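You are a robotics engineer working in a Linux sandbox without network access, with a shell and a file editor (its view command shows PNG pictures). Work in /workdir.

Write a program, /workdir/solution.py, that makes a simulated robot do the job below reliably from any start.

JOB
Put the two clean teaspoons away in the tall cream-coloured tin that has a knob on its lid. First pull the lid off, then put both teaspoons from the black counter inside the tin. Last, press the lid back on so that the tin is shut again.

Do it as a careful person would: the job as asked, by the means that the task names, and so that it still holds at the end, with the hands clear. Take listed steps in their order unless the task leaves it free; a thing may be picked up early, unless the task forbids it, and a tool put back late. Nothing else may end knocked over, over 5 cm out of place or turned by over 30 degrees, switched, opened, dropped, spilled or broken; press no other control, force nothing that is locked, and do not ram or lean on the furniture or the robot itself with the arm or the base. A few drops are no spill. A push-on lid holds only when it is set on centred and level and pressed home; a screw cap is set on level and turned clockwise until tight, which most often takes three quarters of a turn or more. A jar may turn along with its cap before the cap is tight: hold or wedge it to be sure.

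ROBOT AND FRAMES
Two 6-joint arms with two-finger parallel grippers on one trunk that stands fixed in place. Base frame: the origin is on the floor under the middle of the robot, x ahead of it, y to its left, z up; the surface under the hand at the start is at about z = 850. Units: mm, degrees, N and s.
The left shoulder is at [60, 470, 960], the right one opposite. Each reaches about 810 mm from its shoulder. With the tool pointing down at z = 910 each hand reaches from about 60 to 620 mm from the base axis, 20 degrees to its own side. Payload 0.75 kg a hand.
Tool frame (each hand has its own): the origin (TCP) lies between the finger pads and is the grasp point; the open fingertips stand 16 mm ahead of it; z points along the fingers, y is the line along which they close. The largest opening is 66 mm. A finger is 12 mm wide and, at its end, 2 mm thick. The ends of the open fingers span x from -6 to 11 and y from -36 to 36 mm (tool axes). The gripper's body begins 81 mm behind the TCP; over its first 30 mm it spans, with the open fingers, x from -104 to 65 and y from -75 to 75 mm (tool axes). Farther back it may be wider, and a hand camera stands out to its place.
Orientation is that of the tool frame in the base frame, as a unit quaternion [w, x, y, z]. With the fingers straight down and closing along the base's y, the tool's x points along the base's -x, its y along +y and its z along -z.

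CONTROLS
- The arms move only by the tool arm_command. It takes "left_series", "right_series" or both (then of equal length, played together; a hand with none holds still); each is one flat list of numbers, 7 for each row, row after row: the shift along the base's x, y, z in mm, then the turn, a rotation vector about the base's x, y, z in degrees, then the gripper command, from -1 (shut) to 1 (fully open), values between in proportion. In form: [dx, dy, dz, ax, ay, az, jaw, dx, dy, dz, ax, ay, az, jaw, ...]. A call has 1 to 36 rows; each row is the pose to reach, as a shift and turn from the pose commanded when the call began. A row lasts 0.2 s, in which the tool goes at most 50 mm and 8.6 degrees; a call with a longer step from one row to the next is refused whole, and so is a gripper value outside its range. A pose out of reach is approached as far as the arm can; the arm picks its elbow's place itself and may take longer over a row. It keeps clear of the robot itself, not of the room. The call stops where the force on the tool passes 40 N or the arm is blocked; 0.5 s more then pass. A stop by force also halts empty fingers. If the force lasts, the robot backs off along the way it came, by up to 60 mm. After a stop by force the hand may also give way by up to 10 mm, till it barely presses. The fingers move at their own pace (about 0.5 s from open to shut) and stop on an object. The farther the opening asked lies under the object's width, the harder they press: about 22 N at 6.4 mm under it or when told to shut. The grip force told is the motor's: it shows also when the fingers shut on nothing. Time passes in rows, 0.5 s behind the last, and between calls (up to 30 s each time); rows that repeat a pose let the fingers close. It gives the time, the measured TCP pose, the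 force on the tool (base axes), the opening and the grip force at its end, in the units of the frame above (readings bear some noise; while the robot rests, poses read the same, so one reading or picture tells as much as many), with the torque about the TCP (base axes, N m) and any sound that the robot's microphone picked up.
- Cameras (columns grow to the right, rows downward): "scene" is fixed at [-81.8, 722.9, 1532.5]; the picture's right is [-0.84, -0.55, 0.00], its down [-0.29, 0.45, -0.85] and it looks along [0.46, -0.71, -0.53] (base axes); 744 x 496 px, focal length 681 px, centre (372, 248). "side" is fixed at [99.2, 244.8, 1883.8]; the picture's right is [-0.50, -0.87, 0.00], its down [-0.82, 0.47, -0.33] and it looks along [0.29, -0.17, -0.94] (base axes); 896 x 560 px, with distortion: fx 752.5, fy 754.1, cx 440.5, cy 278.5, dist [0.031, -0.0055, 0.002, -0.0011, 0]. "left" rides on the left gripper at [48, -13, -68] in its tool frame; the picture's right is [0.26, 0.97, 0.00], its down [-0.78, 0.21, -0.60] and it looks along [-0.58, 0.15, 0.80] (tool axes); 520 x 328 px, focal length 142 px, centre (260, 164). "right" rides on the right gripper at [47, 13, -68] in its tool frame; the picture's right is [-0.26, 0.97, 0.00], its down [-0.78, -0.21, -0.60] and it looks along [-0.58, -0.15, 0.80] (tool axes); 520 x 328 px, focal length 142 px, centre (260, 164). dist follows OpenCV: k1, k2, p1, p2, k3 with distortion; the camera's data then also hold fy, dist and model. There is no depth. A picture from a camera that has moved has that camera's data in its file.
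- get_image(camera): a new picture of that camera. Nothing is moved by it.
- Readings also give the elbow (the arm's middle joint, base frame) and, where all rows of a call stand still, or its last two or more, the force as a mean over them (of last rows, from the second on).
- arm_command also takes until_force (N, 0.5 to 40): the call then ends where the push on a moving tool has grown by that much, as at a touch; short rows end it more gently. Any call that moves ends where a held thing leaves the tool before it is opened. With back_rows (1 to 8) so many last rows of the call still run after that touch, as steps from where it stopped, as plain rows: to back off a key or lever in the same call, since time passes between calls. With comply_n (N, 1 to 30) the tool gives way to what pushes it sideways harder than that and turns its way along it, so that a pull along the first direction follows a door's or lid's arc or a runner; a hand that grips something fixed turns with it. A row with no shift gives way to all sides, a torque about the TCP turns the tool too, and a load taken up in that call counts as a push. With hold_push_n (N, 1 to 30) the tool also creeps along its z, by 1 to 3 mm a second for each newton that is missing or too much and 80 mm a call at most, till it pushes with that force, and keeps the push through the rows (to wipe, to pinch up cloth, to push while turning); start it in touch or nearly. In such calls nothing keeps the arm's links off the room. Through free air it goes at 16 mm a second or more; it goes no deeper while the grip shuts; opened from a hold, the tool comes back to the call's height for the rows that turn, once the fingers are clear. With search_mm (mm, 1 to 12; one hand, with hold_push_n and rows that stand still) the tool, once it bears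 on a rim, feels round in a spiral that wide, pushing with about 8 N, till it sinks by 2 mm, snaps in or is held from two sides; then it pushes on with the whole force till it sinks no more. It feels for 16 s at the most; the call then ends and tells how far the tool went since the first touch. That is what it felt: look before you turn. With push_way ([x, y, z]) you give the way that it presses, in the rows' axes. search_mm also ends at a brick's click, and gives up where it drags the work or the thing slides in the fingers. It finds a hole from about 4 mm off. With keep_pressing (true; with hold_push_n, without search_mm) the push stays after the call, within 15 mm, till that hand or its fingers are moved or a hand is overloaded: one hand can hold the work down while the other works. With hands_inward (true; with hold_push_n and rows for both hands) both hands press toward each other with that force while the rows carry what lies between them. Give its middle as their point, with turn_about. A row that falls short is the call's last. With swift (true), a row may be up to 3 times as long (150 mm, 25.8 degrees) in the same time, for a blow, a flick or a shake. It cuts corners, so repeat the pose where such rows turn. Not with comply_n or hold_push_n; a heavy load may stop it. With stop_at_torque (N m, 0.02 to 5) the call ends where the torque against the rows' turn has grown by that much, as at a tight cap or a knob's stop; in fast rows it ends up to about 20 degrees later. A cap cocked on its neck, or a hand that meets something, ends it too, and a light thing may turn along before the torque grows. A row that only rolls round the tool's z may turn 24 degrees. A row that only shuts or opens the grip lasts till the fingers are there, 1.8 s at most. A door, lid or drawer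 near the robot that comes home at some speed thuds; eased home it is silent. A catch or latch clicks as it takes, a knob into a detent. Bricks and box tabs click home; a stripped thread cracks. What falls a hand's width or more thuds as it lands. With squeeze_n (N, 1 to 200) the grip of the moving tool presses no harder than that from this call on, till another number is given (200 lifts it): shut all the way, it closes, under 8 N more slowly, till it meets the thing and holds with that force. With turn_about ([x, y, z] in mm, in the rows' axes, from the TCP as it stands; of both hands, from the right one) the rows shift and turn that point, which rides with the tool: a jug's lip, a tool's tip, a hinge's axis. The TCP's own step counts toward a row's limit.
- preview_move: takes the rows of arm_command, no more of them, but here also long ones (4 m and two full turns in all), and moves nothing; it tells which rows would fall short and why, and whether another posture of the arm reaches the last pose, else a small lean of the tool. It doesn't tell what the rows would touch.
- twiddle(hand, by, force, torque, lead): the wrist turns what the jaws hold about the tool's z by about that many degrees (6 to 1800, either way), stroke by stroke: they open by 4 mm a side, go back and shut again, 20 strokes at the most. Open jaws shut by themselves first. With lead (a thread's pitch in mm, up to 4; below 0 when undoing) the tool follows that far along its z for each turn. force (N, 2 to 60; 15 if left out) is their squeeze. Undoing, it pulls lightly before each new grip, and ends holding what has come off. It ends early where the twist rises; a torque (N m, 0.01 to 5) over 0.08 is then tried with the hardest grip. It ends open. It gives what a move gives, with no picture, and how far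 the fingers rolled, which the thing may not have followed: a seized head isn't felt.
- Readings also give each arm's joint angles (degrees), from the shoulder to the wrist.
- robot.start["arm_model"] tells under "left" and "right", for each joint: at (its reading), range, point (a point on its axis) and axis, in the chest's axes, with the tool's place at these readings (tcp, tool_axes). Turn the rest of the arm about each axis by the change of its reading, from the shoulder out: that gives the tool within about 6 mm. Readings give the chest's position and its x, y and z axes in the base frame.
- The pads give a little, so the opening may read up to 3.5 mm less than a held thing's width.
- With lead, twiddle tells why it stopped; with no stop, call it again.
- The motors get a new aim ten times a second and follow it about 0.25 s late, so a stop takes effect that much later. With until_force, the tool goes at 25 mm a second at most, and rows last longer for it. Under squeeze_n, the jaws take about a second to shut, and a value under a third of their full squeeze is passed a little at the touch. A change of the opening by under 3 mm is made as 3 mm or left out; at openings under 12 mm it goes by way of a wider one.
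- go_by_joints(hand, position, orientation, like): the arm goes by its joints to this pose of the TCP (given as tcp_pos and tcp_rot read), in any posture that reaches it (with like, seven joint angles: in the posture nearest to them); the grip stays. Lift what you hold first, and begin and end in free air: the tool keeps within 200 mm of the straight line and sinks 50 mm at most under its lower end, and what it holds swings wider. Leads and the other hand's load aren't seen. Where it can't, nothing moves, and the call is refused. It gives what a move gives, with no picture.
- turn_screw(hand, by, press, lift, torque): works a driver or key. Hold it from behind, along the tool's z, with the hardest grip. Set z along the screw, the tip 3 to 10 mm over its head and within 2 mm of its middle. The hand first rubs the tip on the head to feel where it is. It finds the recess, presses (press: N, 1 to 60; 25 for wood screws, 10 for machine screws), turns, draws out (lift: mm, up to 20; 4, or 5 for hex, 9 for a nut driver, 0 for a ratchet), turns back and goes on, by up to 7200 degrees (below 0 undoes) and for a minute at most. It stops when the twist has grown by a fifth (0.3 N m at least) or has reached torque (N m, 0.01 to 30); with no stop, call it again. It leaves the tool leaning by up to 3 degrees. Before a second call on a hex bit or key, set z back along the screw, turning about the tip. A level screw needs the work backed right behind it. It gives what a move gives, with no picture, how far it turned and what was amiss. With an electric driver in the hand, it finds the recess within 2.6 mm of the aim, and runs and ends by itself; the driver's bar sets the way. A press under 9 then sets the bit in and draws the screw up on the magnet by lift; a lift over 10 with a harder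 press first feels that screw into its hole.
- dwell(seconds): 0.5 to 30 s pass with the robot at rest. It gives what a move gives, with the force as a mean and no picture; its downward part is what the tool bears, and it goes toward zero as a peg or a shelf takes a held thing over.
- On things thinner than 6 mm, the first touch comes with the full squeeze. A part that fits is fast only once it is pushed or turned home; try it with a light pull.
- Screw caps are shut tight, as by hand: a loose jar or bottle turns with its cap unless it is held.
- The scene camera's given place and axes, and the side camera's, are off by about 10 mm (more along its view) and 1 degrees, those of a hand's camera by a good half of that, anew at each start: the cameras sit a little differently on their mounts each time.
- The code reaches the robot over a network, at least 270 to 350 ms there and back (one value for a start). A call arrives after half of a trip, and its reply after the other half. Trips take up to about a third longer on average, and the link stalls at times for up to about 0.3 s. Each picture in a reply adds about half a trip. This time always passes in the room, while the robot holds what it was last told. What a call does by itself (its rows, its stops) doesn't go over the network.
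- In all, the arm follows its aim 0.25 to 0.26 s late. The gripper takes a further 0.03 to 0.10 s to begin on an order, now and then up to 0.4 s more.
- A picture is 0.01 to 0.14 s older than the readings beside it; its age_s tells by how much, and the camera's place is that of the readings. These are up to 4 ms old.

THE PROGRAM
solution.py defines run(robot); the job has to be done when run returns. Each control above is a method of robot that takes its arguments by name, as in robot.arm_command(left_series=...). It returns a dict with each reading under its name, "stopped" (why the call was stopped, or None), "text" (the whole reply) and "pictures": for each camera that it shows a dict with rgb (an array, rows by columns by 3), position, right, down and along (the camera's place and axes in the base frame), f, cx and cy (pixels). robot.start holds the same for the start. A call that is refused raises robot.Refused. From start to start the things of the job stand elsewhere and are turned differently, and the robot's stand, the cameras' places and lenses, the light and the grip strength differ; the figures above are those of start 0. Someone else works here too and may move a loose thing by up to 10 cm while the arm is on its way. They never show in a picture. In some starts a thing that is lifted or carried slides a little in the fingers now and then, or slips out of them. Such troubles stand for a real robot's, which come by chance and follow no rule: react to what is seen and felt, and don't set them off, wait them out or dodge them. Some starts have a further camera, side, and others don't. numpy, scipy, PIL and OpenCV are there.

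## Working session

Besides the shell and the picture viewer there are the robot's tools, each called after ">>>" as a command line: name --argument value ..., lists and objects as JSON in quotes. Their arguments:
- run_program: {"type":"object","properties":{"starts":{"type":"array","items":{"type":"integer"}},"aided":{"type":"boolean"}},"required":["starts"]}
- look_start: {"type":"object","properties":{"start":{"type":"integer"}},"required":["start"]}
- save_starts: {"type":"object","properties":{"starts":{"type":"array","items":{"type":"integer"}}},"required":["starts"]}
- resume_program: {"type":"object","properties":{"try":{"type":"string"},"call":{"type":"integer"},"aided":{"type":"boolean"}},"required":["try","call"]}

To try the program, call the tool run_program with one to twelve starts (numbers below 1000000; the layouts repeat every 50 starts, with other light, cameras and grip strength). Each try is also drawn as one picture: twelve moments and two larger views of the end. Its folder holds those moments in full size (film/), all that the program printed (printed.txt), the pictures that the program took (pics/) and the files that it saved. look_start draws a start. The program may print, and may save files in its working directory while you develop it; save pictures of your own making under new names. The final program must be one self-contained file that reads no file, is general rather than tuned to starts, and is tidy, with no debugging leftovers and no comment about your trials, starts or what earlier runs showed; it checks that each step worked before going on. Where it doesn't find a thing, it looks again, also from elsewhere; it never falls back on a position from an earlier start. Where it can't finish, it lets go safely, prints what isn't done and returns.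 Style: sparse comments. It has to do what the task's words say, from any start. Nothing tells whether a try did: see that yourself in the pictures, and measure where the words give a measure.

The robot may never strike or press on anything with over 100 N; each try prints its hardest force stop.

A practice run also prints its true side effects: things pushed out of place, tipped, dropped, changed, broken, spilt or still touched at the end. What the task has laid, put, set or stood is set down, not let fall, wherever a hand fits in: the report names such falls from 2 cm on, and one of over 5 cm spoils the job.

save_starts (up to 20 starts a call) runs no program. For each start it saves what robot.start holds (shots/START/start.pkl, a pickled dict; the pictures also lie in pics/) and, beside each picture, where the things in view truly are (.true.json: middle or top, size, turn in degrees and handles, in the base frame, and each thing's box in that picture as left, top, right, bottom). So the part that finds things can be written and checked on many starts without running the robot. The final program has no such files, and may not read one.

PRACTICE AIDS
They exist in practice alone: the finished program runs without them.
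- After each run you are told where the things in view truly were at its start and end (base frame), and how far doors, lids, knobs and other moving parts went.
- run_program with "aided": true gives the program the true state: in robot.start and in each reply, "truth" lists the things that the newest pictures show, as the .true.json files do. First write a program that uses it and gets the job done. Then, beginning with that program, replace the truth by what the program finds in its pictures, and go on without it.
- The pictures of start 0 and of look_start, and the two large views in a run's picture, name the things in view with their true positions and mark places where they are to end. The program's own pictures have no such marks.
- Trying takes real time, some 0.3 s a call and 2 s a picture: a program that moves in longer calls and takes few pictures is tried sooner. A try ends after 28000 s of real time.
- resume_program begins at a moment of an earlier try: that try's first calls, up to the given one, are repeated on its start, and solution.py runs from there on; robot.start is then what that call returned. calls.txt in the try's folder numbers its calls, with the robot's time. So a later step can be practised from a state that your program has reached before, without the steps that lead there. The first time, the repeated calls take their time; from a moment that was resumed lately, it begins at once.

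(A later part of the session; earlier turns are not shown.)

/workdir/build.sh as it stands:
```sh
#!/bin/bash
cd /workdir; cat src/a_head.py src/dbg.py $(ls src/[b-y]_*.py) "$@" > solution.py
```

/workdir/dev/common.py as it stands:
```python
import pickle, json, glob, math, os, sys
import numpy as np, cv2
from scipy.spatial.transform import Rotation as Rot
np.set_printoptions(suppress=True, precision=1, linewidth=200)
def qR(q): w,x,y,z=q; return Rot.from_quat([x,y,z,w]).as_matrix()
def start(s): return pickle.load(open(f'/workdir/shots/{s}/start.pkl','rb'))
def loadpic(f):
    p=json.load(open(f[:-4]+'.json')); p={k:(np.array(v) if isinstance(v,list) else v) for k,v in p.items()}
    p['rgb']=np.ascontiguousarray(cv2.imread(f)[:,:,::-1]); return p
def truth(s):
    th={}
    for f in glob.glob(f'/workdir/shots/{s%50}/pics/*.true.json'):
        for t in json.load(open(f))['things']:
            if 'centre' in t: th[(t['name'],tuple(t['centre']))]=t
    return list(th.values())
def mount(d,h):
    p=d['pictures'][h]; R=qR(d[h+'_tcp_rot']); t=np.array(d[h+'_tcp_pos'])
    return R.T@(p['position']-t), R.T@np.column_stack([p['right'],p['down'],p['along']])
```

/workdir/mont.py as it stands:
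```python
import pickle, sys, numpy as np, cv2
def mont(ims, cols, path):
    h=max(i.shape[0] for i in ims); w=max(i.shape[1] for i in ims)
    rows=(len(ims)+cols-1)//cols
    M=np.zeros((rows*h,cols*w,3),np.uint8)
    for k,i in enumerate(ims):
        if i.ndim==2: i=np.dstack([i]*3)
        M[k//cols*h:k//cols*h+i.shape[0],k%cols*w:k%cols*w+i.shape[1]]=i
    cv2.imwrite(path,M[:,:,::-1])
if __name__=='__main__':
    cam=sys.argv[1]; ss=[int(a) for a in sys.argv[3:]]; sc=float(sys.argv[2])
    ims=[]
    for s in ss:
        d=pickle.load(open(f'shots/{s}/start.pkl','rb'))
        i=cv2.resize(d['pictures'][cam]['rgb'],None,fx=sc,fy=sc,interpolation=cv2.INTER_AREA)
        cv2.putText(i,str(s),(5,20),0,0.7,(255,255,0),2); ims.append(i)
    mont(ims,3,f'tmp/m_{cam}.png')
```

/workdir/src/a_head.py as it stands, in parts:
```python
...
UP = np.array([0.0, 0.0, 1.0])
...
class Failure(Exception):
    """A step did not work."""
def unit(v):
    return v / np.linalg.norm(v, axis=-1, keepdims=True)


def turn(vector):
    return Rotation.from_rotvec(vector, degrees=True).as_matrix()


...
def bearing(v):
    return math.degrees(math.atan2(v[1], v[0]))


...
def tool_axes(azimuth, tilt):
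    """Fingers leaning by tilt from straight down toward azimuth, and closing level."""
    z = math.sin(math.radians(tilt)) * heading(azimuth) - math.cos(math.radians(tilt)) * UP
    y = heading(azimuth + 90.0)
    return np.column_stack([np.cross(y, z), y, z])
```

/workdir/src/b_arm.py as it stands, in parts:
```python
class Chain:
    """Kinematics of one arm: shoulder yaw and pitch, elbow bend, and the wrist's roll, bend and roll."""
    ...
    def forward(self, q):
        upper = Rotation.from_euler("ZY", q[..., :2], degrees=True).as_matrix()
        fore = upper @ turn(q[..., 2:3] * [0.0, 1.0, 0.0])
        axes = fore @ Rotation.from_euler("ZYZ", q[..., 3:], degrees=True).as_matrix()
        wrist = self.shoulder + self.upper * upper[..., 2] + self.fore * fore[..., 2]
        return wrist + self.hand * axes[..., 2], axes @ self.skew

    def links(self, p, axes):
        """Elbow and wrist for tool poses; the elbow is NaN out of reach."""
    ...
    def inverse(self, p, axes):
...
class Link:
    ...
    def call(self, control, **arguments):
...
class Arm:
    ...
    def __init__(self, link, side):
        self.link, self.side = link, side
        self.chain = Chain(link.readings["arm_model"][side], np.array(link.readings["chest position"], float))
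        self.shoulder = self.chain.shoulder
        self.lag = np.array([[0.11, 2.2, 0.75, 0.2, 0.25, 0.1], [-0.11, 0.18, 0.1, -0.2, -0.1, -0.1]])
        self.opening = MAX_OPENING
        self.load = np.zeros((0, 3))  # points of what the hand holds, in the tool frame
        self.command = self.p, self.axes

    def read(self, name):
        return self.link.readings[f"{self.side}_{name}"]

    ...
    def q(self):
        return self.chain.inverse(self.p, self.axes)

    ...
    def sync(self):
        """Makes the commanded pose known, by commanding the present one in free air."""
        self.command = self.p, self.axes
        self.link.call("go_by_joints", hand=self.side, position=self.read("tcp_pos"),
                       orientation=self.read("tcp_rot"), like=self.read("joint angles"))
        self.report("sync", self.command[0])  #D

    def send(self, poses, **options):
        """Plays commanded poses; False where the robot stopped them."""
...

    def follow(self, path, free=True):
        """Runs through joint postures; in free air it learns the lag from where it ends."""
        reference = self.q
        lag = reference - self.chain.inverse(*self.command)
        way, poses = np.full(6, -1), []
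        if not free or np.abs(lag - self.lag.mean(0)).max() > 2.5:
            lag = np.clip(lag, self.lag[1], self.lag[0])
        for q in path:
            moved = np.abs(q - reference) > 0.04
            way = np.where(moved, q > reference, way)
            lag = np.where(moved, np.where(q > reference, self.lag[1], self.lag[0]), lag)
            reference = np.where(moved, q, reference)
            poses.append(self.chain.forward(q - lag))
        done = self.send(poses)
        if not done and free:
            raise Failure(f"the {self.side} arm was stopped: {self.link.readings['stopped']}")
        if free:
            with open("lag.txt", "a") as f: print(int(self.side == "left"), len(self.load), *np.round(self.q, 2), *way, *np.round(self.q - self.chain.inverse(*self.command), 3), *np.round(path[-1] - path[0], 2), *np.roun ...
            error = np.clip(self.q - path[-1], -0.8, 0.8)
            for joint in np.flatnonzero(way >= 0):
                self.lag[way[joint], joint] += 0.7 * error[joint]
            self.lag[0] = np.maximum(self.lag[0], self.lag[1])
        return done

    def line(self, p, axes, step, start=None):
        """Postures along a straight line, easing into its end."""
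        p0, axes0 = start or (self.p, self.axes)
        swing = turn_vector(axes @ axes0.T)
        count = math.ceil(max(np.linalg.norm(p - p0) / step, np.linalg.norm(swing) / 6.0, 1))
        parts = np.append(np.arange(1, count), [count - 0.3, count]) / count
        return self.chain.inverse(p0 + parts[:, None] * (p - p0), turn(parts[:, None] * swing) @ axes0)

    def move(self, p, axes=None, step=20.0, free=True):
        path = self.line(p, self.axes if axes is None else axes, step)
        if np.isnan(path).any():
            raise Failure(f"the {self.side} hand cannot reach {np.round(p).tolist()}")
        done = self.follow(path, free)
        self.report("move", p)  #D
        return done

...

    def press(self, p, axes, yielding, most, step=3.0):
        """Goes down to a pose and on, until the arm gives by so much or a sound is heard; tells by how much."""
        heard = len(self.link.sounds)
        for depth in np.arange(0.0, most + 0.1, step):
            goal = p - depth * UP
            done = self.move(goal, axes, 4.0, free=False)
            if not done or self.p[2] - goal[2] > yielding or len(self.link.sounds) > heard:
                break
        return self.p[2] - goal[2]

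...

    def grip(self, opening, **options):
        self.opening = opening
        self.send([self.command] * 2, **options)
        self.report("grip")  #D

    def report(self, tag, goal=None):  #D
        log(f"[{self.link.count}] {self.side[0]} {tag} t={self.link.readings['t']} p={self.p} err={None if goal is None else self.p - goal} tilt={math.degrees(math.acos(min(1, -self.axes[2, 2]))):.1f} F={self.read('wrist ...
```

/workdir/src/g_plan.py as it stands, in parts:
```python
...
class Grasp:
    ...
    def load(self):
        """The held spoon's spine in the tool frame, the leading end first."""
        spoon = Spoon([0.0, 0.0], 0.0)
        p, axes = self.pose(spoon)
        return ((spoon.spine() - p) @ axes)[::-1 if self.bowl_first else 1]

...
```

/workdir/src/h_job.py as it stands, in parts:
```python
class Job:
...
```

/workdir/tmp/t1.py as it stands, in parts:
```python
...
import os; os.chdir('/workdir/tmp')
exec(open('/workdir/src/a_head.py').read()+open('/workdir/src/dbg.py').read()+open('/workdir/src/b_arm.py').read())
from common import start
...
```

>>> run_program --starts '[9,1]' --aided true

```text
start 9: the program crashed; ended at 205 s after 108 calls; force stops 1, the hardest at 40 N; side effects: teaspoon is still touched; picture: runs/022_start9/film.png
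truly, at the start (base frame, mm): tea canister middle [594.0, 109.0, 917.0], turned 13.0 degrees; teaspoon middle [460.0, 200.0, 857.0], turned -90.0 degrees; teaspoon middle [480.0, -190.0, 857.0], turned -90.0 degrees; can of tomatoes middle [380.0, 0.0, 905.0], turned -90.0 degrees; ramekin middle [400.0, -360.0, 873.0], turned -90.0 degrees; lid middle [594.0, 109.0, 993.0], turned 13.0 degrees
truly, at the end (base frame, mm): tea canister middle [593.0, 109.0, 917.0], turned 13.0 degrees; teaspoon middle [459.0, 200.0, 857.0], turned -94.0 degrees; teaspoon middle [555.0, -11.0, 1021.0], turned -88.0 degrees; can of tomatoes middle [380.0, 0.0, 905.0], turned -90.0 degrees; lid middle [658.0, 269.0, 872.0], turned 30.0 degrees; ramekin middle [400.0, -360.0, 873.0], turned -90.0 degrees; mortar middle [648.0, -412.0, 895.0], turned -90.0 degrees
truly, parts that move: kitchen scale tare button slides from 0 (shut) to 2 (open) mm: -0 at the start, -0 to -0 on the way, -0 at the end
Traceback (most recent call last):
  File "solution.py", line 1275, in run
    job.stow(spoon)
    ~~~~~~~~^^^^^^^
  File "solution.py", line 1258, in stow
    self.travel(arm, self.room.tin + drop.entry, drop.axes)
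    ~~~~~~~~~~~^^^^^^^^^^^^^^^^^^^^^^^^^^^^^^^^^^^^^^^^^^^^
  File "solution.py", line 1073, in travel
    arm.follow(self.plan.route(arm, p, axes, 3.0 if len(arm.load) else 4.5))
    ~~~~~~~~~~^^^^^^^^^^^^^^^^^^^^^^^^^^^^^^^^^^^^^^^^^^^^^^^^^^^^^^^^^^^^^^
  File "solution.py", line 240, in follow
    raise Failure(f"the {self.side} arm was stopped: {self.link.readings['stopped']}")
<run_path>.Failure: the right arm was stopped: stopped in row 20 (right hand): the force on the tool passed its limit at 40 N (the readings are from after the stop); the commanded pose is now the measured one

start 1: the program ran to its end; ended at 279 s after 154 calls; force stops 0; side effects: none; picture: runs/022_start1/film.png
truly, at the start (base frame, mm): tea canister middle [569.0, -12.0, 917.0], turned 75.0 degrees; teaspoon middle [410.0, 150.0, 857.0], turned -90.0 degrees; teaspoon middle [430.0, -240.0, 857.0], turned -90.0 degrees; can of tomatoes middle [330.0, -50.0, 905.0], turned -90.0 degrees; lid middle [569.0, -12.0, 993.0], turned 75.0 degrees; ramekin middle [350.0, -410.0, 873.0], turned -90.0 degrees
truly, at the end (base frame, mm): tea canister middle [569.0, -13.0, 917.0], turned 72.0 degrees; teaspoon middle [415.0, 149.0, 857.0], turned -91.0 degrees; teaspoon middle [584.0, -12.0, 916.0], turned -149.0 degrees; ramekin middle [350.0, -410.0, 873.0], turned -90.0 degrees; garlic bulb middle [569.0, 469.0, 877.0], turned -90.0 degrees; kitchen scale middle [390.0, -630.0, 859.0], turned -90.0 degrees; mortar middle [598.0, -462.0, 895.0], turned -90.0 degrees; garlic skin middle [558.0, 467.0, 866.0], turned -90.0 degrees; garlic skin middle [563.0, 456.0, 866.0], turned -90.0 degrees; garlic skin middle [578.0, 457.0, 866.0], turned -90.0 degrees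; garlic skin middle [579.0, 474.0, 866.0], turned -90.0 degrees; kitchen scale tare button middle [304.0, -685.0, 869.0], slid to -0.0 (shut 0.0, open 2.0); pestle middle [620.0, -670.0, 869.0], turned -65.0 degrees
truly, parts that move: kitchen scale tare button slides from 0 (shut) to 2 (open) mm: -0 at the start, -0 to -0 on the way, -0 at the end
```

```bash
cd /workdir; cat > dev/lg.sh <<'E'
#!/bin/bash
# usage: lg.sh run from-pattern n
f=$(ls -d /workdir/runs/$1*|head -1)/dbg.txt
sed 's/ e=\[.*//; s/array(//g; s/  */ /g; s/\[ /[/g; s/ t=[0-9.]*//' $f | { if [ -z "$F" ]; then sed 's/ F=\[[^]]*\]//'; else cat; fi; } | grep -v "^ view" | cut -c1-170 | sed -n "/$2/,\$p" | head -${3:-60}
E
chmod +x dev/lg.sh; F=1 dev/lg.sh 022_start9 '^stow' 60; echo; dev/lg.sh 022_start1 '^stow' 90 | grep -v travel
```

```text
stow left Grasp(station=30, bowl_first=True, lean=24)
[65] l travel p=[527.4 165.6 1064.7] err=[2.2 3. -0.5] tilt=36.2 F=[-13.7, 9.1, -4.9] w=66.0
 = tea [592.1 103.9 980. ] [0. -1.3] 1.0 145 ('err', [-0.9, -5.1, -4.5]), 0)
[67] l travel p=[468.2 246.9 965.9] err=[-0.2 0.4 0. ] tilt=23.6 F=[0.5, -1.2, 3.7] w=66.0
 = spoon [466.3 221.5 850. ] 270 0.65 ('err', [6.3, 21.5]), 0)
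[69] l move p=[467.9 268.9 961.5] err=[1.2 -0.1 -4.4] tilt=23.8 F=[18.1, -6.1, -0.7] w=31.9
[70] l move p=[467.5 269.6 893.7] err=[0.8 0.6 -0.2] tilt=24.1 F=[3.0, -0.9, 5.9] w=31.9
 = spoon [459.3 213. 850. ] 270 0.68 ('err', [-0.7, 13. ]), 0)
[72] l move p=[459.3 260.3 873.2] err=[-0.4 -0.2 -0.7] tilt=24.0 F=[2.2, 0.4, 6.5] w=31.9
[73] l move p=[459.3 259.8 865.4] err=[-0.4 -0.7 -0.5] tilt=23.9 F=[3.5, 1.2, 5.7] w=31.9
[74] l move p=[460.3 261.2 863.5] err=[0.6 0.7 0.6] tilt=24.0 F=[1.7, -0.7, 5.2] w=31.9
[75] l move p=[459.9 260.1 860.1] err=[0.2 -0.4 0.2] tilt=23.9 F=[1.3, 0.4, 5.1] w=31.9
[76] l move p=[459.8 260.2 859.3] err=[0.1 -0.3 2.4] tilt=24.4 F=[2.5, -0.3, 10.0] w=31.5
[77] l move p=[460.1 260.1 859.1] err=[0.4 -0.4 5.2] tilt=24.4 F=[-3.8, 4.5, 12.9] w=31.0
touch 5.213026662745506 [0.4 -0.4 -6.8]
[78] l relax p=[460. 260. 859.1] err=None tilt=24.2 F=[-0.2, 0.5, -4.2] w=31.6
[79] l grip p=[461.2 259.2 862.9] err=None tilt=24.6 F=[0.5, -0.9, -1.9] w=0.0
[80] l move p=[459.8 261.2 889.7] err=[0.1 0.7 -1.2] tilt=23.8 F=[-0.2, -0.6, -9.3] w=0.0
[81] l move p=[460.2 261.2 964.8] err=[0.5 0.7 -1.1] tilt=23.6 F=[0.2, -0.8, -8.6] w=0.0
[83] l travel p=[599.9 97.7 1122.3] err=[-0.6 -0.4 2. ] tilt=56.3 F=[-10.7, 8.6, -2.6] w=0.0
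[84] l move p=[600.7 98.5 1121.1] err=[0.2 0.4 0.8] tilt=56.2 F=[-3.6, 2.6, 1.9] w=0.0
 = held spoon [603.2 96.5 1072.3] tilt 78 tip [-1. 0.4 18.8] ('err', [144.2, -103.5, 215.3]), 13, [847.0, 868.0])
[86] l move p=[588.8 105.1 1000.2] err=[-1.3 -0.1 -2.1] tilt=55.8 F=[2.7, -1.1, 6.2] w=0.0
 = held spoon [591. 103.4 951.4] tilt 78 tip [-13.5 7.7 -102. ] ('err', [132. , -96.6, 94.4]), 13, [847.0, 868.0])
[88] l grip p=[587.6 104.1 998.4] err=None tilt=55.6 F=[-2.1, 1.1, 4.8] w=24.0
[89] l move p=[600.2 98.1 1116.2] err=[-0.3 -0. -4.1] tilt=55.4 F=[-20.2, 15.2, -9.8] w=24.0
[90] l grip p=[600.6 98. 1117.1] err=None tilt=55.3 F=[-14.6, 11.3, -6.9] w=65.8
[91] l travel p=[523.3 164.2 1061.8] err=[-1.5 1.2 -3.4] tilt=35.2 F=[16.2, -13.0, 4.6] w=65.8
 = tea [592.5 102.7 980.9] [-0. -1.] 1.0 145 ('err', [-0.5, -6.3, -3.6]), 0)
[93] l travel p=[388.2 469.5 1154.6] err=[-1.9 -0.5 4.6] tilt=21.0 F=[12.9, -1.8, 6.6] w=65.8
stow right Grasp(station=55, bowl_first=True, lean=24)
[94] r travel p=[523.5 15.5 1055.5] err=[-2.4 0.8 -0.1] tilt=43.6 F=[-19.2, -20.2, -8.0] w=66.0
 = tea [595.8 103.1 979.5] [1.3 0.8] 0.93 144 ('err', [2.8, -5.9, -5. ]), 0)
[96] r travel p=[480.6 -173. 965.3] err=[1.6 0. -0.6] tilt=23.8 F=[-23.9, -22.0, -6.8] w=66.0
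 = spoon [479.2 -192. 850. ] 270 0.97 ('err', [-0.8, -2. ]), 0)
[98] r move p=[479.4 -170.2 966.8] err=[0.4 -0.7 0.9] tilt=24.0 F=[-16.6, -17.1, -4.6] w=31.9
[99] r move p=[480. -166.5 897.4] err=[1. 3. 3.5] tilt=23.3 F=[5.8, 4.6, 6.2] w=31.9
 = spoon [481.2 -195. 850. ] 270 0.98 ('err', [1.2, -5. ]), 0)
[101] r move p=[482.2 -172. 874.6] err=[1. 0.5 0.7] tilt=23.3 F=[5.6, 6.2, 6.0] w=31.9
[102] r move p=[481.9 -172.8 868.8] err=[0.7 -0.3 2.9] tilt=23.9 F=[3.5, 2.8, 10.3] w=32.4
touch 2.9130266627454375 [0.7 -0.3 2.9]
[103] r relax p=[481.9 -172.8 868.7] err=None tilt=23.9 F=[4.7, 5.8, 2.8] w=32.2
[104] r grip p=[481.7 -172.8 868.7] err=None tilt=23.9 F=[5.7, 5.8, 2.0] w=5.7
[105] r move p=[480. -173.8 880.8] err=[-1.2 -1.3 -10.1] tilt=24.6 F=[-8.2, -7.4, -7.4] w=5.7
[106] r move p=[480.5 -173.3 950.6] err=[-0.7 -0.8 -15.3] tilt=25.2 F=[-14.0, -12.3, -7.6] w=5.7
 !! None stopped in row 20 (right hand): the force on the tool passed its limit at 40 N (the readings are from after the stop); the commanded pose is now the measured one

stow left Grasp(station=30, bowl_first=True, lean=24)
 = tea [564.2 -14.5 985. ] [-0.1 -2. ] 0.99 146 ('err', [-3.8, -2.5, 0.5]), 0)
 = spoon [412.3 151. 850. ] 269 0.74 ('err', [2.3, 1. ]), -1)
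[68] l move p=[413.4 199.5 963.6] err=[0.2 1. -2.3] tilt=23.7 w=32.0
[69] l move p=[413.3 197.9 894. ] err=[0.1 -0.6 0.1] tilt=24.0 w=32.0
 = spoon [409.3 148. 850. ] 269 0.8 ('err', [-0.7, -2. ]), -1)
[71] l move p=[410.8 196.6 874. ] err=[0.6 1.1 0.1] tilt=23.8 w=32.0
[72] l move p=[409.5 194.9 866.2] err=[-0.7 -0.6 0.3] tilt=24.0 w=32.0
[73] l move p=[409.8 195.2 864.2] err=[-0.4 -0.3 1.3] tilt=24.1 w=31.7
[74] l move p=[410.4 195. 863.8] err=[0.2 -0.5 3.9] tilt=24.4 w=30.9
touch 3.9130266627454375 [0.2 -0.5 -2.1]
[75] l relax p=[412. 193.5 865.6] err=None tilt=24.6 w=32.0
[76] l grip p=[414. 192.9 869.5] err=None tilt=24.8 w=0.0
[77] l move p=[413.2 194.1 892.5] err=[3. -1.4 1.6] tilt=24.1 w=0.0
[78] l move p=[411.4 195.6 967.8] err=[1.2 0.1 1.9] tilt=24.1 w=0.0
[81] l move p=[564.3 -13.1 1116.1] err=[1.8 -0.3 -4.2] tilt=55.7 w=0.0
[82] l move p=[564.1 -13.9 1113.8] err=[1.6 -1.1 -6.5] tilt=55.7 w=0.0
[83] l move p=[561.7 -12.6 1119.1] err=[-0.8 0.2 -1.2] tilt=55.5 w=0.0
 = held spoon [563.4 -14.5 1070.3] tilt 77 tip [-12. 10.2 16.9] ('err', [148.4, -163.5, 213.3]), 13, [847.0, 868.0])
[85] l move p=[560.9 -13.9 1001.3] err=[-1.6 -1.1 -1. ] tilt=55.9 w=0.0
 = held spoon [563. -15.8 952.5] tilt 78 tip [-11.8 8.9 -100.9] ('err', [148. , -164.8, 95.5]), 13, [847.0, 868.0])
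[87] l grip p=[559.2 -15.3 1000.3] err=None tilt=55.7 w=23.9
[88] l move p=[561.8 -13.9 1117.3] err=[-0.7 -1.1 -3. ] tilt=55.8 w=23.9
[89] l grip p=[561.7 -13.7 1117.5] err=None tilt=55.7 w=65.5
 = tea [565.2 -14.8 985.2] [-0.3 -2. ] 0.99 144 ('err', [-2.8, -2.8, 0.7]), 0)
stow right Grasp(station=30, bowl_first=True, lean=24)
 = tea [561.4 -7.4 986.6] [-0.3 2.1] 1.0 147 ('err', [-6.6, 4.6, 2.1]), 0)
 = spoon [435.3 -243.5 850. ] 272 0.94 ('err', [5.3, -3.5]), 2)
[97] r move p=[434.5 -195.4 959.8] err=[0.4 0.6 -6.1] tilt=24.6 w=32.0
[98] r move p=[434.5 -197.6 893.2] err=[0.4 -1.6 -0.7] tilt=24.0 w=32.0
 = spoon [434.3 -238. 850. ] 272 0.9 ('err', [4.3, 2. ]), 2)
[100] r move p=[434. -192.1 874.2] err=[1.3 -1.6 0.3] tilt=24.1 w=32.0
[101] r move p=[433.6 -191.1 866.9] err=[0.9 -0.6 1. ] tilt=24.2 w=31.7
[102] r move p=[433.8 -191. 866.7] err=[1.1 -0.5 3.8] tilt=24.3 w=31.7
touch 3.8130266627455285 [1.1 -0.5 0.8]
[103] r relax p=[434.1 -190.5 867.8] err=None tilt=24.2 w=32.0
[104] r grip p=[434.7 -190. 868.3] err=None tilt=24.1 w=7.0
[105] r move p=[433. -190.4 888.1] err=[0.3 0.1 -2.8] tilt=24.3 w=7.0
[106] r move p=[433.1 -190.9 964.3] err=[0.4 -0.4 -1.6] tilt=24.2 w=7.0
[109] r move p=[570.8 0.9 1114.4] err=[1.9 1.5 -5.9] tilt=55.9 w=7.0
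[110] r move p=[568.8 -1.4 1116.1] err=[-0.1 -0.8 -4.2] tilt=55.3 w=7.0
[111] r move p=[568.5 -0.8 1118.2] err=[-0.4 -0.2 -2.1] tilt=55.7 w=7.0
 = held spoon [570.5 1. 1069.4] tilt 78 tip [-1.9 -1.9 16. ] ('err', [-3.5, 9. , 0.4]), 77, [1000.0, 1139.0])
[113] r move p=[560.7 -10.1 1006.2] err=[1.1 -1. 3.9] tilt=56.5 w=7.0
 = held spoon [563.2 -7.8 957.5] tilt 78 tip [-8.5 -9.9 -96.2] ('err', [-6.8, 12.2, 0.5]), 78, [887.0, 1027.0])
[115] r grip p=[560.6 -10.3 1004.6] err=None tilt=56.5 w=23.9
[116] r move p=[568.1 -1.6 1121. ] err=[-0.8 -1. 0.7] tilt=56.2 w=23.9
[117] r grip p=[568. -0.6 1120.6] err=None tilt=56.2 w=65.8
 = tea [562.8 -6.2 988.4] [-0.7 2.1] 1.0 146 ('err', [-5.2, 5.8, 3.9]), 0)
 = tea [561.5 -6.9 987.9] [-0.5 2.1] 1.0 145 ('err', [-6.5, 5.1, 3.4]), 0)
 = tea [561.5 -6.9 985. ] [0. 0.] 0.0 1 ('err', [-6.5, 5.1, 0.5]), 0)
 = lid [644.7 -162.4 854.2] [-0.8 1.4] 0.94 143 ('err', [-4.3, 7.6, 4.2]), 0)
 = lid [642.1 -159. 856.3] [-0.7 1.5] 0.9 154 ('err', [-6.9, 11. , 6.3]), 0)
[129] r move p=[622.9 -168.5 918.7] err=[0. 0.7 -0.3] tilt=48.1 w=65.8
 = lid [642.4 -158.8 854.8] [-0.8 1.6] 0.85 150 ('err', [-6.6, 11.2, 4.8]), 0)
[131] r move p=[643.1 -159.2 896.8] err=[0.3 -0.7 -0.6] tilt=48.0 w=65.8
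[132] r grip p=[645.2 -160.5 898.7] err=None tilt=48.0 w=18.5
 = lid [644. -162.3 855.4] [-0.7 1.8] 0.71 102 ('err', [-6. , 10.7, 5.4]), 0)
[134] r move p=[645. -160.8 917.2] err=[-0.2 -0.3 -6.5] tilt=47.3 w=18.2
 = lid [561.6 -4.6 1019.6] [-3.8 -0.9] 0.73 99 ('err', [-5.4, 7.4, 3.6]), 1)
[137] r move p=[548. -18.8 1047.7] err=[0.7 0.6 -7.3] tilt=56.3 w=18.2
[138] r move p=[547. -19.7 1042.5] err=[-0.3 -0.3 -2.5] tilt=56.5 w=18.2
[139] r move p=[547.8 -20. 1044.7] err=[0.5 -0.6 -0.3] tilt=57.4 w=18.2
[140] r move p=[546.7 -19.1 1034.2] err=[-0.6 0.3 1.2] tilt=57.3 w=18.2
[141] r move p=[558.1 -6.8 1031.4] err=[-1.7 1.1 -1.6] tilt=56.9 w=18.2
[142] r move p=[569.1 -0.7 1021.3] err=[0.3 -1.1 -0.7] tilt=45.0 w=18.2
 !! snap None
[143] r move p=[564.6 -4.5 1019.1] err=[0.2 -0.8 -1.9] tilt=44.8 w=18.2
[144] r move p=[564.3 -4.7 1019.2] err=[-0.1 -1. 4.2] tilt=45.2 w=18.2
[145] r move p=[565.5 -2.5 1018.6] err=[1.1 1.2 6.6] tilt=46.2 w=18.2
[146] r move p=[565.2 -2.9 1018.4] err=[0.8 0.8 9.4] tilt=46.3 w=18.2
[147] r move p=[565.8 -2.1 1018.5] err=[1.4 1.6 12.5] tilt=46.8 w=18.2
[148] r move p=[564.6 -2.8 1018.2] err=[0.2 0.9 15.2] tilt=46.7 w=18.2
pressed 15.161664808308615 [0.2 0.9 3.2] ['pop', 'snap']
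 !! pop None
```

```bash
cd /workdir; dev/lg.sh 022_start1 '^pressed' 12; cat > tmp/l1.py <<'E'
import numpy as np, glob, cv2
np.set_printoptions(suppress=True, precision=2, linewidth=200)
im=np.full((760,1500,3),255,np.uint8)
for k,f in enumerate(sorted(glob.glob('/workdir/runs/022*/lag.txt'))):
    A=np.loadtxt(f); q=A[:,2:8]; way=A[:,8:14]; e=A[:,14:20]; dq=A[:,20:26]
    a=np.radians(q[:,1]); b=a+np.radians(q[:,2]); rw=305*np.sin(a)+305*np.sin(b)
    for j,(x,lo,hi) in enumerate(((rw,200,620),(np.sin(b),0.3,1.05),(q[:,4],0,130))):
        J=(1,2,4)[j]
        for i in range(len(A)):
            c=(int(j*500+20+(x[i]-lo)/(hi-lo)*460),int(k*380+300-e[i,J]*85)); col={0:(0,0,255),1:(255,0,0),-1:(0,160,0)}[int(way[i,J])]
            cv2.circle(im,c,5,col,-1 if A[i,0] else 1)
        for v in range(0,4): cv2.line(im,(j*500+20,k*380+300-v*85),(j*500+480,k*380+300-v*85),(200,200,200),1)
cv2.imwrite('/workdir/tmp/s.png',im)
E
python3 tmp/l1.py
```

```text
pressed 15.161664808308615 [0.2 0.9 3.2] ['pop', 'snap']
 !! pop None
[149] r relax p=[564.9 -2. 1023. ] err=None tilt=47.0 w=18.2
[150] r grip p=[565.6 -2. 1025.9] err=None tilt=47.3 w=65.8
[151] r move p=[532.8 -29.2 1085.3] err=[-1.4 1.4 2. ] tilt=47.4 w=65.8
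[152] r travel p=[500.4 -79.3 1070.7] err=[-0.7 0.1 2. ] tilt=36.6 w=65.8
 = tea [563.6 -6.7 990.6] [-0.2 2.4] 0.95 187 ('err', [-5.4, 6.3, 6.1]), 0)
[154] r travel p=[385.9 -468.3 1158.3] err=[-4.1 1.8 8.3] tilt=21.1 w=65.8
```

View /workdir/tmp/s.png

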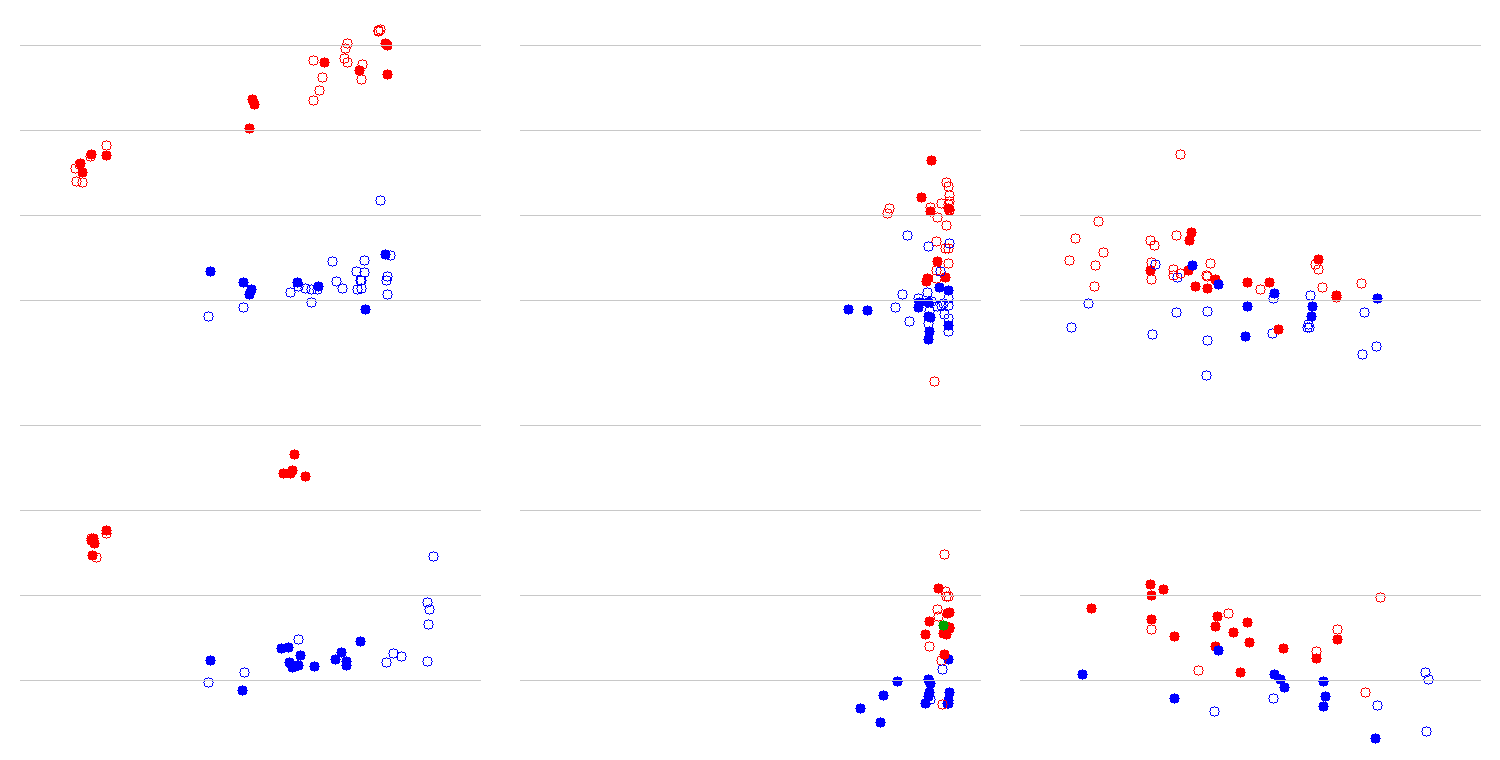

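```bash
cd /workdir; cat > tmp/l2.py <<'E'
exec(open('/workdir/dev/load.py').read())
np.set_printoptions(precision=2)
d=start(1); C=Chain(d['arm_model']['left'],np.array(d['chest position']))
A=np.vstack([np.loadtxt(f) for f in sorted(glob.glob('/workdir/runs/022*/lag.txt'))]); q=A[:,2:8]; way=A[:,8:14]; e=A[:,14:20]; dq=A[:,20:26]
p,R=C.forward(q); el,wr=C.links(p,R); out=turn(q[:,:1]*UP)[:,:,0]
re,rw,rt=[((x-C.shoulder)*out).sum(1)/100 for x in (el,wr,p)]; one=np.ones(len(q))
bend=unit(np.cross(wr-el,p-wr)); tw=np.einsum('ij,ij->i',np.cross(p-wr,-UP),bend)/100
for J,X in ((0,[one]),(1,[one,re,rw-re,rt-rw]),(1,[one,(rw+.3*(rt-rw))]),(2,[one,rw-re,rt-rw]),(2,[one,rw-re+.5*(rt-rw)]),(3,[one]),(4,[one,tw]),(5,[one])):
    X=np.column_stack(X)
    for w in (0,1):
        k=(way[:,J]==w)&(np.abs(dq[:,J])>1.0); c=np.linalg.lstsq(X[k],e[k,J],rcond=None)[0]; print(J,w,k.sum(),c,'sd',round(np.std(e[k,J]-X[k]@c),2),'raw',round(np.std(e[k,J]),2))
E
python3 tmp/l2.py; grep -h "p=" runs/022_*/dbg.txt | python3 -c "
import sys,re,numpy as np
exec(open('/workdir/dev/load.py').read())
rows=[]
for l in sys.stdin:
    m=re.search(r'\] (.) (travel|move).*p=\[([^]]*)\].*tilt=([\d.]+) F=\[([^]]*)\]',l)
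    if not m: continue
    p=np.array(m[3].split(),float); t=float(m[4]); F=np.linalg.norm(np.array(m[5].split(','),float)); sh=np.array([60,470*(1 if m[1]=='l' else -1),960])
    if t<28 and p[2]<1000: continue
    w=p-200*tool_axes(bearing(p-sh),t)[:,2]; rows.append((np.linalg.norm(w-sh),F))
rows=np.array(rows)
for a in range(300,611,20):
    k=(rows[:,0]>=a)&(rows[:,0]<a+20)
    if k.any(): print(a,k.sum(),rows[k,1].mean().round(1),rows[k,1].max().round(1))
"
```

```text
0 0 32 [0.18] sd 0.14 raw 0.14
0 1 30 [-0.17] sd 0.11 raw 0.11
1 0 33 [0.53 0.48 0.39 0.11] sd 0.12 raw 0.52
1 1 50 [-0.58  0.22  0.14  0.01] sd 0.2 raw 0.23
1 0 33 [0.24 0.47] sd 0.12 raw 0.52
1 1 50 [-0.66  0.18] sd 0.2 raw 0.23
2 0 44 [ 1.06 -0.08 -0.02] sd 0.45 raw 0.45
2 1 43 [ 0.24 -0.17  0.19] sd 0.29 raw 0.31
2 0 44 [ 0.96 -0.05] sd 0.45 raw 0.45
2 1 43 [-1.01  0.28] sd 0.29 raw 0.31
3 0 24 [0.2] sd 0.41 raw 0.41
3 1 19 [-0.22] sd 0.28 raw 0.28
4 0 47 [0.3  0.16] sd 0.33 raw 0.35
4 1 36 [-0.26  0.09] sd 0.26 raw 0.26
5 0 26 [0.24] sd 0.25 raw 0.25
5 1 31 [-0.18] sd 0.38 raw 0.38
400 2 15.3 15.8
420 2 14.6 16.3
440 9 15.4 19.3
460 7 13.3 15.7
480 11 12.4 19.4
500 7 14.5 21.3
520 16 17.2 25.5
540 15 17.3 24.3
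560 19 19.0 27.1
580 16 22.4 35.8
```

```bash
cd /workdir; python3 - <<'E'
p='src/b_arm.py'; s=open(p).read()
s=s.replace("[[0.11, 2.2, 0.75, 0.2, 0.25, 0.1], [-0.11, 0.18, 0.1, -0.2, -0.1, -0.1]])","[[0.15, 2.35, 0.8, 0.2, 0.35, 0.2], [-0.15, 0.2, 0.0, -0.2, -0.15, -0.2]])  # falling, rising angle")
a=s.index('    def follow('); b=s.index('    def line(')
s=s[:a]+'''    def weight(self, q):
        """How a posture scales the lag: the shoulder's grows with the reach."""
        upper, fore = np.radians([q[1], q[1] + q[2]])
        reach = self.chain.upper * math.sin(upper) + self.chain.fore * math.sin(fore)
        return np.array([1.0, (reach + 80) / 500, 1.0, 1.0, 1.0, 1.0])

    def follow(self, path, free=True):
        """Runs through joint postures; in free air it learns the lag from where it ends."""
        reference = self.q
        lag = (reference - self.chain.inverse(*self.command)) / self.weight(reference)
        way, poses = np.full(6, -1), []
        if not free or np.abs(lag - self.lag.mean(0)).max() > 2.5:
            lag = np.clip(lag, self.lag[1], self.lag[0])
        for q in path:
            moved = np.abs(q - reference) > 0.04
            way = np.where(moved, q > reference, way)
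            lag = np.where(moved, np.where(q > reference, self.lag[1], self.lag[0]), lag)
            reference = np.where(moved, q, reference)
            poses.append(self.chain.forward(q - lag * self.weight(q)))
        done = self.send(poses)
        if not done and free:
            raise Failure(f"the {self.side} arm was stopped: {self.link.readings['stopped']}")
        if free:
            with open("lag.txt", "a") as f: print(int(self.side == "left"), len(self.load), *np.round(self.q, 2), *way, *np.round(self.q - self.chain.inverse(*self.command), 3), *np.round(path[-1] - path[0], 2), *np.round(self.q - path[-1], 3), *self.read("wrist_force"), file=f)  #D
            error = np.clip(self.q - path[-1], -0.5, 0.5)
            for joint in np.flatnonzero(way >= 0):
                self.lag[way[joint], joint] += 0.5 * error[joint]
            self.lag[0] = np.maximum(self.lag[0], self.lag[1])
        return done

'''+s[b:]
a=s.index('    def press('); b=s.index('    def grip(')
s=s[:a]+'''    def touch_down(self, p, axes, most=16.0):
        """Goes down to a pose and on, until the hand stops sinking."""
        self.move(p + 4 * UP, axes, 5.0, free=False)
        for depth in np.arange(-1.0, most, 3.0):
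            before = self.p[2]
            done = self.move(p - depth * UP, axes, free=False)
            if not done or (before - self.p[2] < 1.3 and self.p[2] - p[2] + depth > 2.5):
                return
        raise Failure(f"the {self.side} hand did not come to rest on the counter")

    def relax(self, share):
        """Stops pushing on what the hand touches; with a share near 1 the arm is about to rise."""
        parts = np.array([0.5, share, share, 0.5, 0.5, 0.5])
        lag = (parts * self.lag[0] + (1 - parts) * self.lag[1]) * self.weight(self.q)
        self.send([self.chain.forward(self.q - lag)] * 2)
        self.report("relax")  #D

'''+s[b:]
open(p,'w').write(s)
E
cp src/h_job.py dev/job_v1.py; cat > dev/e16.py <<'E'
def run(robot):
    job = Job(robot); out = open("res.txt", "w")
    for a in job.arms:
        a.sync(); sg = -np.sign(a.shoulder[1])
        def posture(bend, elev): return np.array([20*sg, 90-elev-bend/2, bend, 0, max(12, 100-(90-elev+bend/2)), 0.])
        def go(q1, pace=3):
            q0 = a.q; n = max(2, math.ceil(np.abs(q1-q0).max()/pace))
            ok = a.follow([q0+(q1-q0)*k/n for k in range(1, n+1)], free=False)
            return f"{'' if ok else 'STOP'}{np.linalg.norm(a.read('wrist_force')):.0f}@{a.q[2]:.0f}"
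        go(posture(60, 24), 5)
        for bend in (40, 32, 26, 20, 14):
            r = [go(posture(bend, 24)), go(posture(bend, 14), 1.5), go(posture(bend, 24), 2), go(posture(55, 24))]
            p, R = a.chain.forward(posture(bend, 24)); x, y, z, w = Rotation.from_matrix(R).as_quat()
            try:
                rep = job.link.call("go_by_joints", hand=a.side, position=p.tolist(), orientation=[w, x, y, z], like=a.read("joint angles")); a.command = p, R
                r.append(f"gbj {rep['stopped']} {np.linalg.norm(a.read('wrist_force')):.0f}@{a.q[2]:.0f}")
            except robot.Refused as e: r.append("refused")
            r.append(go(posture(55, 24)))
            print(a.side, bend, *r, file=out, flush=True)
        go(np.array([-10*sg, 0, 80, 0, 70, 0.]), 5)
E
./build.sh dev/e16.py
```

```text
(no output)
```

>>> run_program --starts '[9,133,217]' --aided true

```text
start 9: the program ran to its end; ended at 151 s after 66 calls; force stops 5, the hardest at 40 N; side effects: none; picture: runs/023_start9/film.png
truly, at the start (base frame, mm): tea canister middle [594.0, 109.0, 917.0], turned 13.0 degrees; teaspoon middle [460.0, 200.0, 857.0], turned -90.0 degrees; teaspoon middle [480.0, -190.0, 857.0], turned -90.0 degrees; can of tomatoes middle [380.0, 0.0, 905.0], turned -90.0 degrees; ramekin middle [400.0, -360.0, 873.0], turned -90.0 degrees; lid middle [594.0, 109.0, 993.0], turned 13.0 degrees
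truly, at the end (base frame, mm): tea canister middle [594.0, 109.0, 917.0], turned 13.0 degrees; teaspoon middle [460.0, 200.0, 857.0], turned -90.0 degrees; teaspoon middle [480.0, -190.0, 857.0], turned -90.0 degrees; kitchen scale middle [440.0, -580.0, 859.0], turned -90.0 degrees; kitchen scale tare button middle [354.0, -635.0, 869.0], slid to -0.0 (shut 0.0, open 2.0); garlic skin middle [608.0, 516.0, 866.0], turned -90.0 degrees; ramekin middle [400.0, -360.0, 873.0], turned -90.0 degrees; mortar middle [648.0, -412.0, 895.0], turned -90.0 degrees; pestle middle [670.0, -620.0, 869.0], turned -65.0 degrees; bowl middle [800.0, 500.0, 884.0], turned -90.0 degrees
truly, parts that move: kitchen scale tare button slides from 0 (shut) to 2 (open) mm: -0 at the start, -0 to -0 on the way, -0 at the end

start 133: the program ran to its end; ended at 139 s after 66 calls; force stops 6, the hardest at 40 N; side effects: none; picture: runs/023_start133/film.png
truly, at the start (base frame, mm): tea canister middle [657.0, -155.0, 917.0], turned 98.0 degrees; teaspoon middle [510.0, 150.0, 857.0], turned -90.0 degrees; teaspoon middle [530.0, -240.0, 857.0], turned -90.0 degrees; can of tomatoes middle [430.0, -50.0, 905.0], turned -90.0 degrees; ramekin middle [450.0, -410.0, 873.0], turned -90.0 degrees; lid middle [657.0, -155.0, 993.0], turned 98.0 degrees
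truly, at the end (base frame, mm): tea canister middle [657.0, -155.0, 917.0], turned 98.0 degrees; teaspoon middle [510.0, 150.0, 857.0], turned -90.0 degrees; teaspoon middle [530.0, -240.0, 857.0], turned -90.0 degrees; kitchen scale middle [490.0, -630.0, 859.0], turned -90.0 degrees; ramekin middle [450.0, -410.0, 873.0], turned -90.0 degrees; bowl middle [850.0, 450.0, 884.0], turned -90.0 degrees; mortar middle [698.0, -462.0, 895.0], turned -90.0 degrees; garlic bulb middle [669.0, 469.0, 877.0], turned -90.0 degrees; garlic skin middle [679.0, 457.0, 866.0], turned -90.0 degrees; garlic skin middle [663.0, 455.0, 866.0], turned -90.0 degrees; garlic skin middle [679.0, 474.0, 866.0], turned -90.0 degrees; garlic skin middle [658.0, 466.0, 866.0], turned -90.0 degrees; garlic skin middle [665.0, 476.0, 866.0], turned -90.0 degrees; pestle middle [720.0, -670.0, 869.0], turned -65.0 degrees; lid middle [657.0, -155.0, 993.0], turned 98.0 degrees

start 217: the program ran to its end; ended at 146 s after 66 calls; force stops 3, the hardest at 40 N; side effects: none; picture: runs/023_start217/film.png
truly, at the start (base frame, mm): tea canister middle [645.0, 152.0, 917.0], turned -150.0 degrees; teaspoon middle [460.0, 250.0, 857.0], turned -90.0 degrees; teaspoon middle [480.0, -140.0, 857.0], turned -90.0 degrees; can of tomatoes middle [380.0, 50.0, 905.0], turned -90.0 degrees; kitchen scale tare button middle [354.0, -585.0, 869.0], slid to -0.0 (shut 0.0, open 2.0); kitchen scale middle [440.0, -530.0, 859.0], turned -90.0 degrees; ramekin middle [400.0, -310.0, 873.0], turned -90.0 degrees; lid middle [645.0, 152.0, 993.0], turned -150.0 degrees; mortar middle [648.0, -362.0, 895.0], turned -90.0 degrees
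truly, at the end (base frame, mm): tea canister middle [645.0, 152.0, 917.0], turned -150.0 degrees; teaspoon middle [460.0, 250.0, 857.0], turned -90.0 degrees; teaspoon middle [480.0, -140.0, 857.0], turned -90.0 degrees; lid middle [645.0, 152.0, 993.0], turned -150.0 degrees; kitchen scale middle [440.0, -530.0, 859.0], turned -90.0 degrees; kitchen scale tare button middle [354.0, -585.0, 869.0], slid to -0.0 (shut 0.0, open 2.0); pestle middle [670.0, -570.0, 869.0], turned -65.0 degrees; ramekin middle [400.0, -310.0, 873.0], turned -90.0 degrees; mortar middle [648.0, -362.0, 895.0], turned -90.0 degrees; bowl middle [800.0, 550.0, 884.0], turned -90.0 degrees
truly, parts that move: kitchen scale tare button slides from 0 (shut) to 2 (open) mm: -0 at the start, -0 to -0 on the way, -0 at the end
```

```bash
cd /workdir; cut -c1-200 runs/023_*/res.txt
```

```text
left 40 30@40 10@40 11@40 29@55 gbj None 31@41 29@55
left 32 33@33 33@32 11@32 28@55 gbj None 35@33 29@55
left 26 35@26 27@26 26@27 28@55 gbj None 37@27 STOP36@31
left 20 34@18 11@20 10@18 STOP38@20 gbj None 4@21 STOP38@25
left 14 31@13 11@16 7@10 STOP36@19 gbj None 35@16 STOP39@22
right 40 24@40 13@40 14@40 25@55 gbj None 26@41 24@55
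right 32 29@32 26@31 11@32 25@55 gbj None 28@33 24@56
right 26 5@24 7@27 8@25 24@55 gbj None 31@27 25@55
right 20 32@21 28@20 22@20 25@55 refused 11@55
right 14 30@15 20@12 26@14 23@55 refused 14@55
left 40 31@40 16@40 8@40 27@55 gbj None 30@42 27@55
left 32 34@32 24@32 9@32 27@55 gbj None 34@33 27@55
left 26 35@27 35@26 11@26 26@55 gbj None 36@27 27@55
left 20 38@20 10@20 9@20 27@55 refused 19@55
left 14 7@14 5@14 9@14 STOP35@21 gbj None 35@15 STOP37@18
right 40 24@40 9@40 8@40 24@55 gbj None 25@41 24@55
right 32 29@32 6@32 10@32 24@55 gbj None 28@33 23@55
right 26 29@26 8@26 20@26 24@55 gbj None 24@27 24@55
right 20 31@20 8@19 32@21 24@55 refused 22@55
right 14 29@15 9@13 16@15 24@55 refused 18@55
left 40 25@40 27@40 28@40 26@55 gbj None 26@41 26@55
left 32 28@32 12@32 26@32 25@55 gbj None 28@33 26@55
left 26 32@27 24@26 19@26 24@55 gbj None 32@27 26@55
left 20 32@20 7@20 30@21 24@55 refused 8@55
left 14 29@16 12@13 12@15 19@55 refused 8@55
right 40 30@40 6@40 9@40 28@55 gbj None 30@41 27@55
right 32 31@32 29@32 24@32 29@55 gbj None 33@33 28@55
right 26 37@26 5@26 9@26 26@55 gbj None 37@27 28@55
right 20 35@20 8@20 STOP8@20 STOP37@23 gbj None 9@22 STOP35@26
right 14 12@8 6@14 7@10 STOP30@22 gbj None 31@15 STOP30@20
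```

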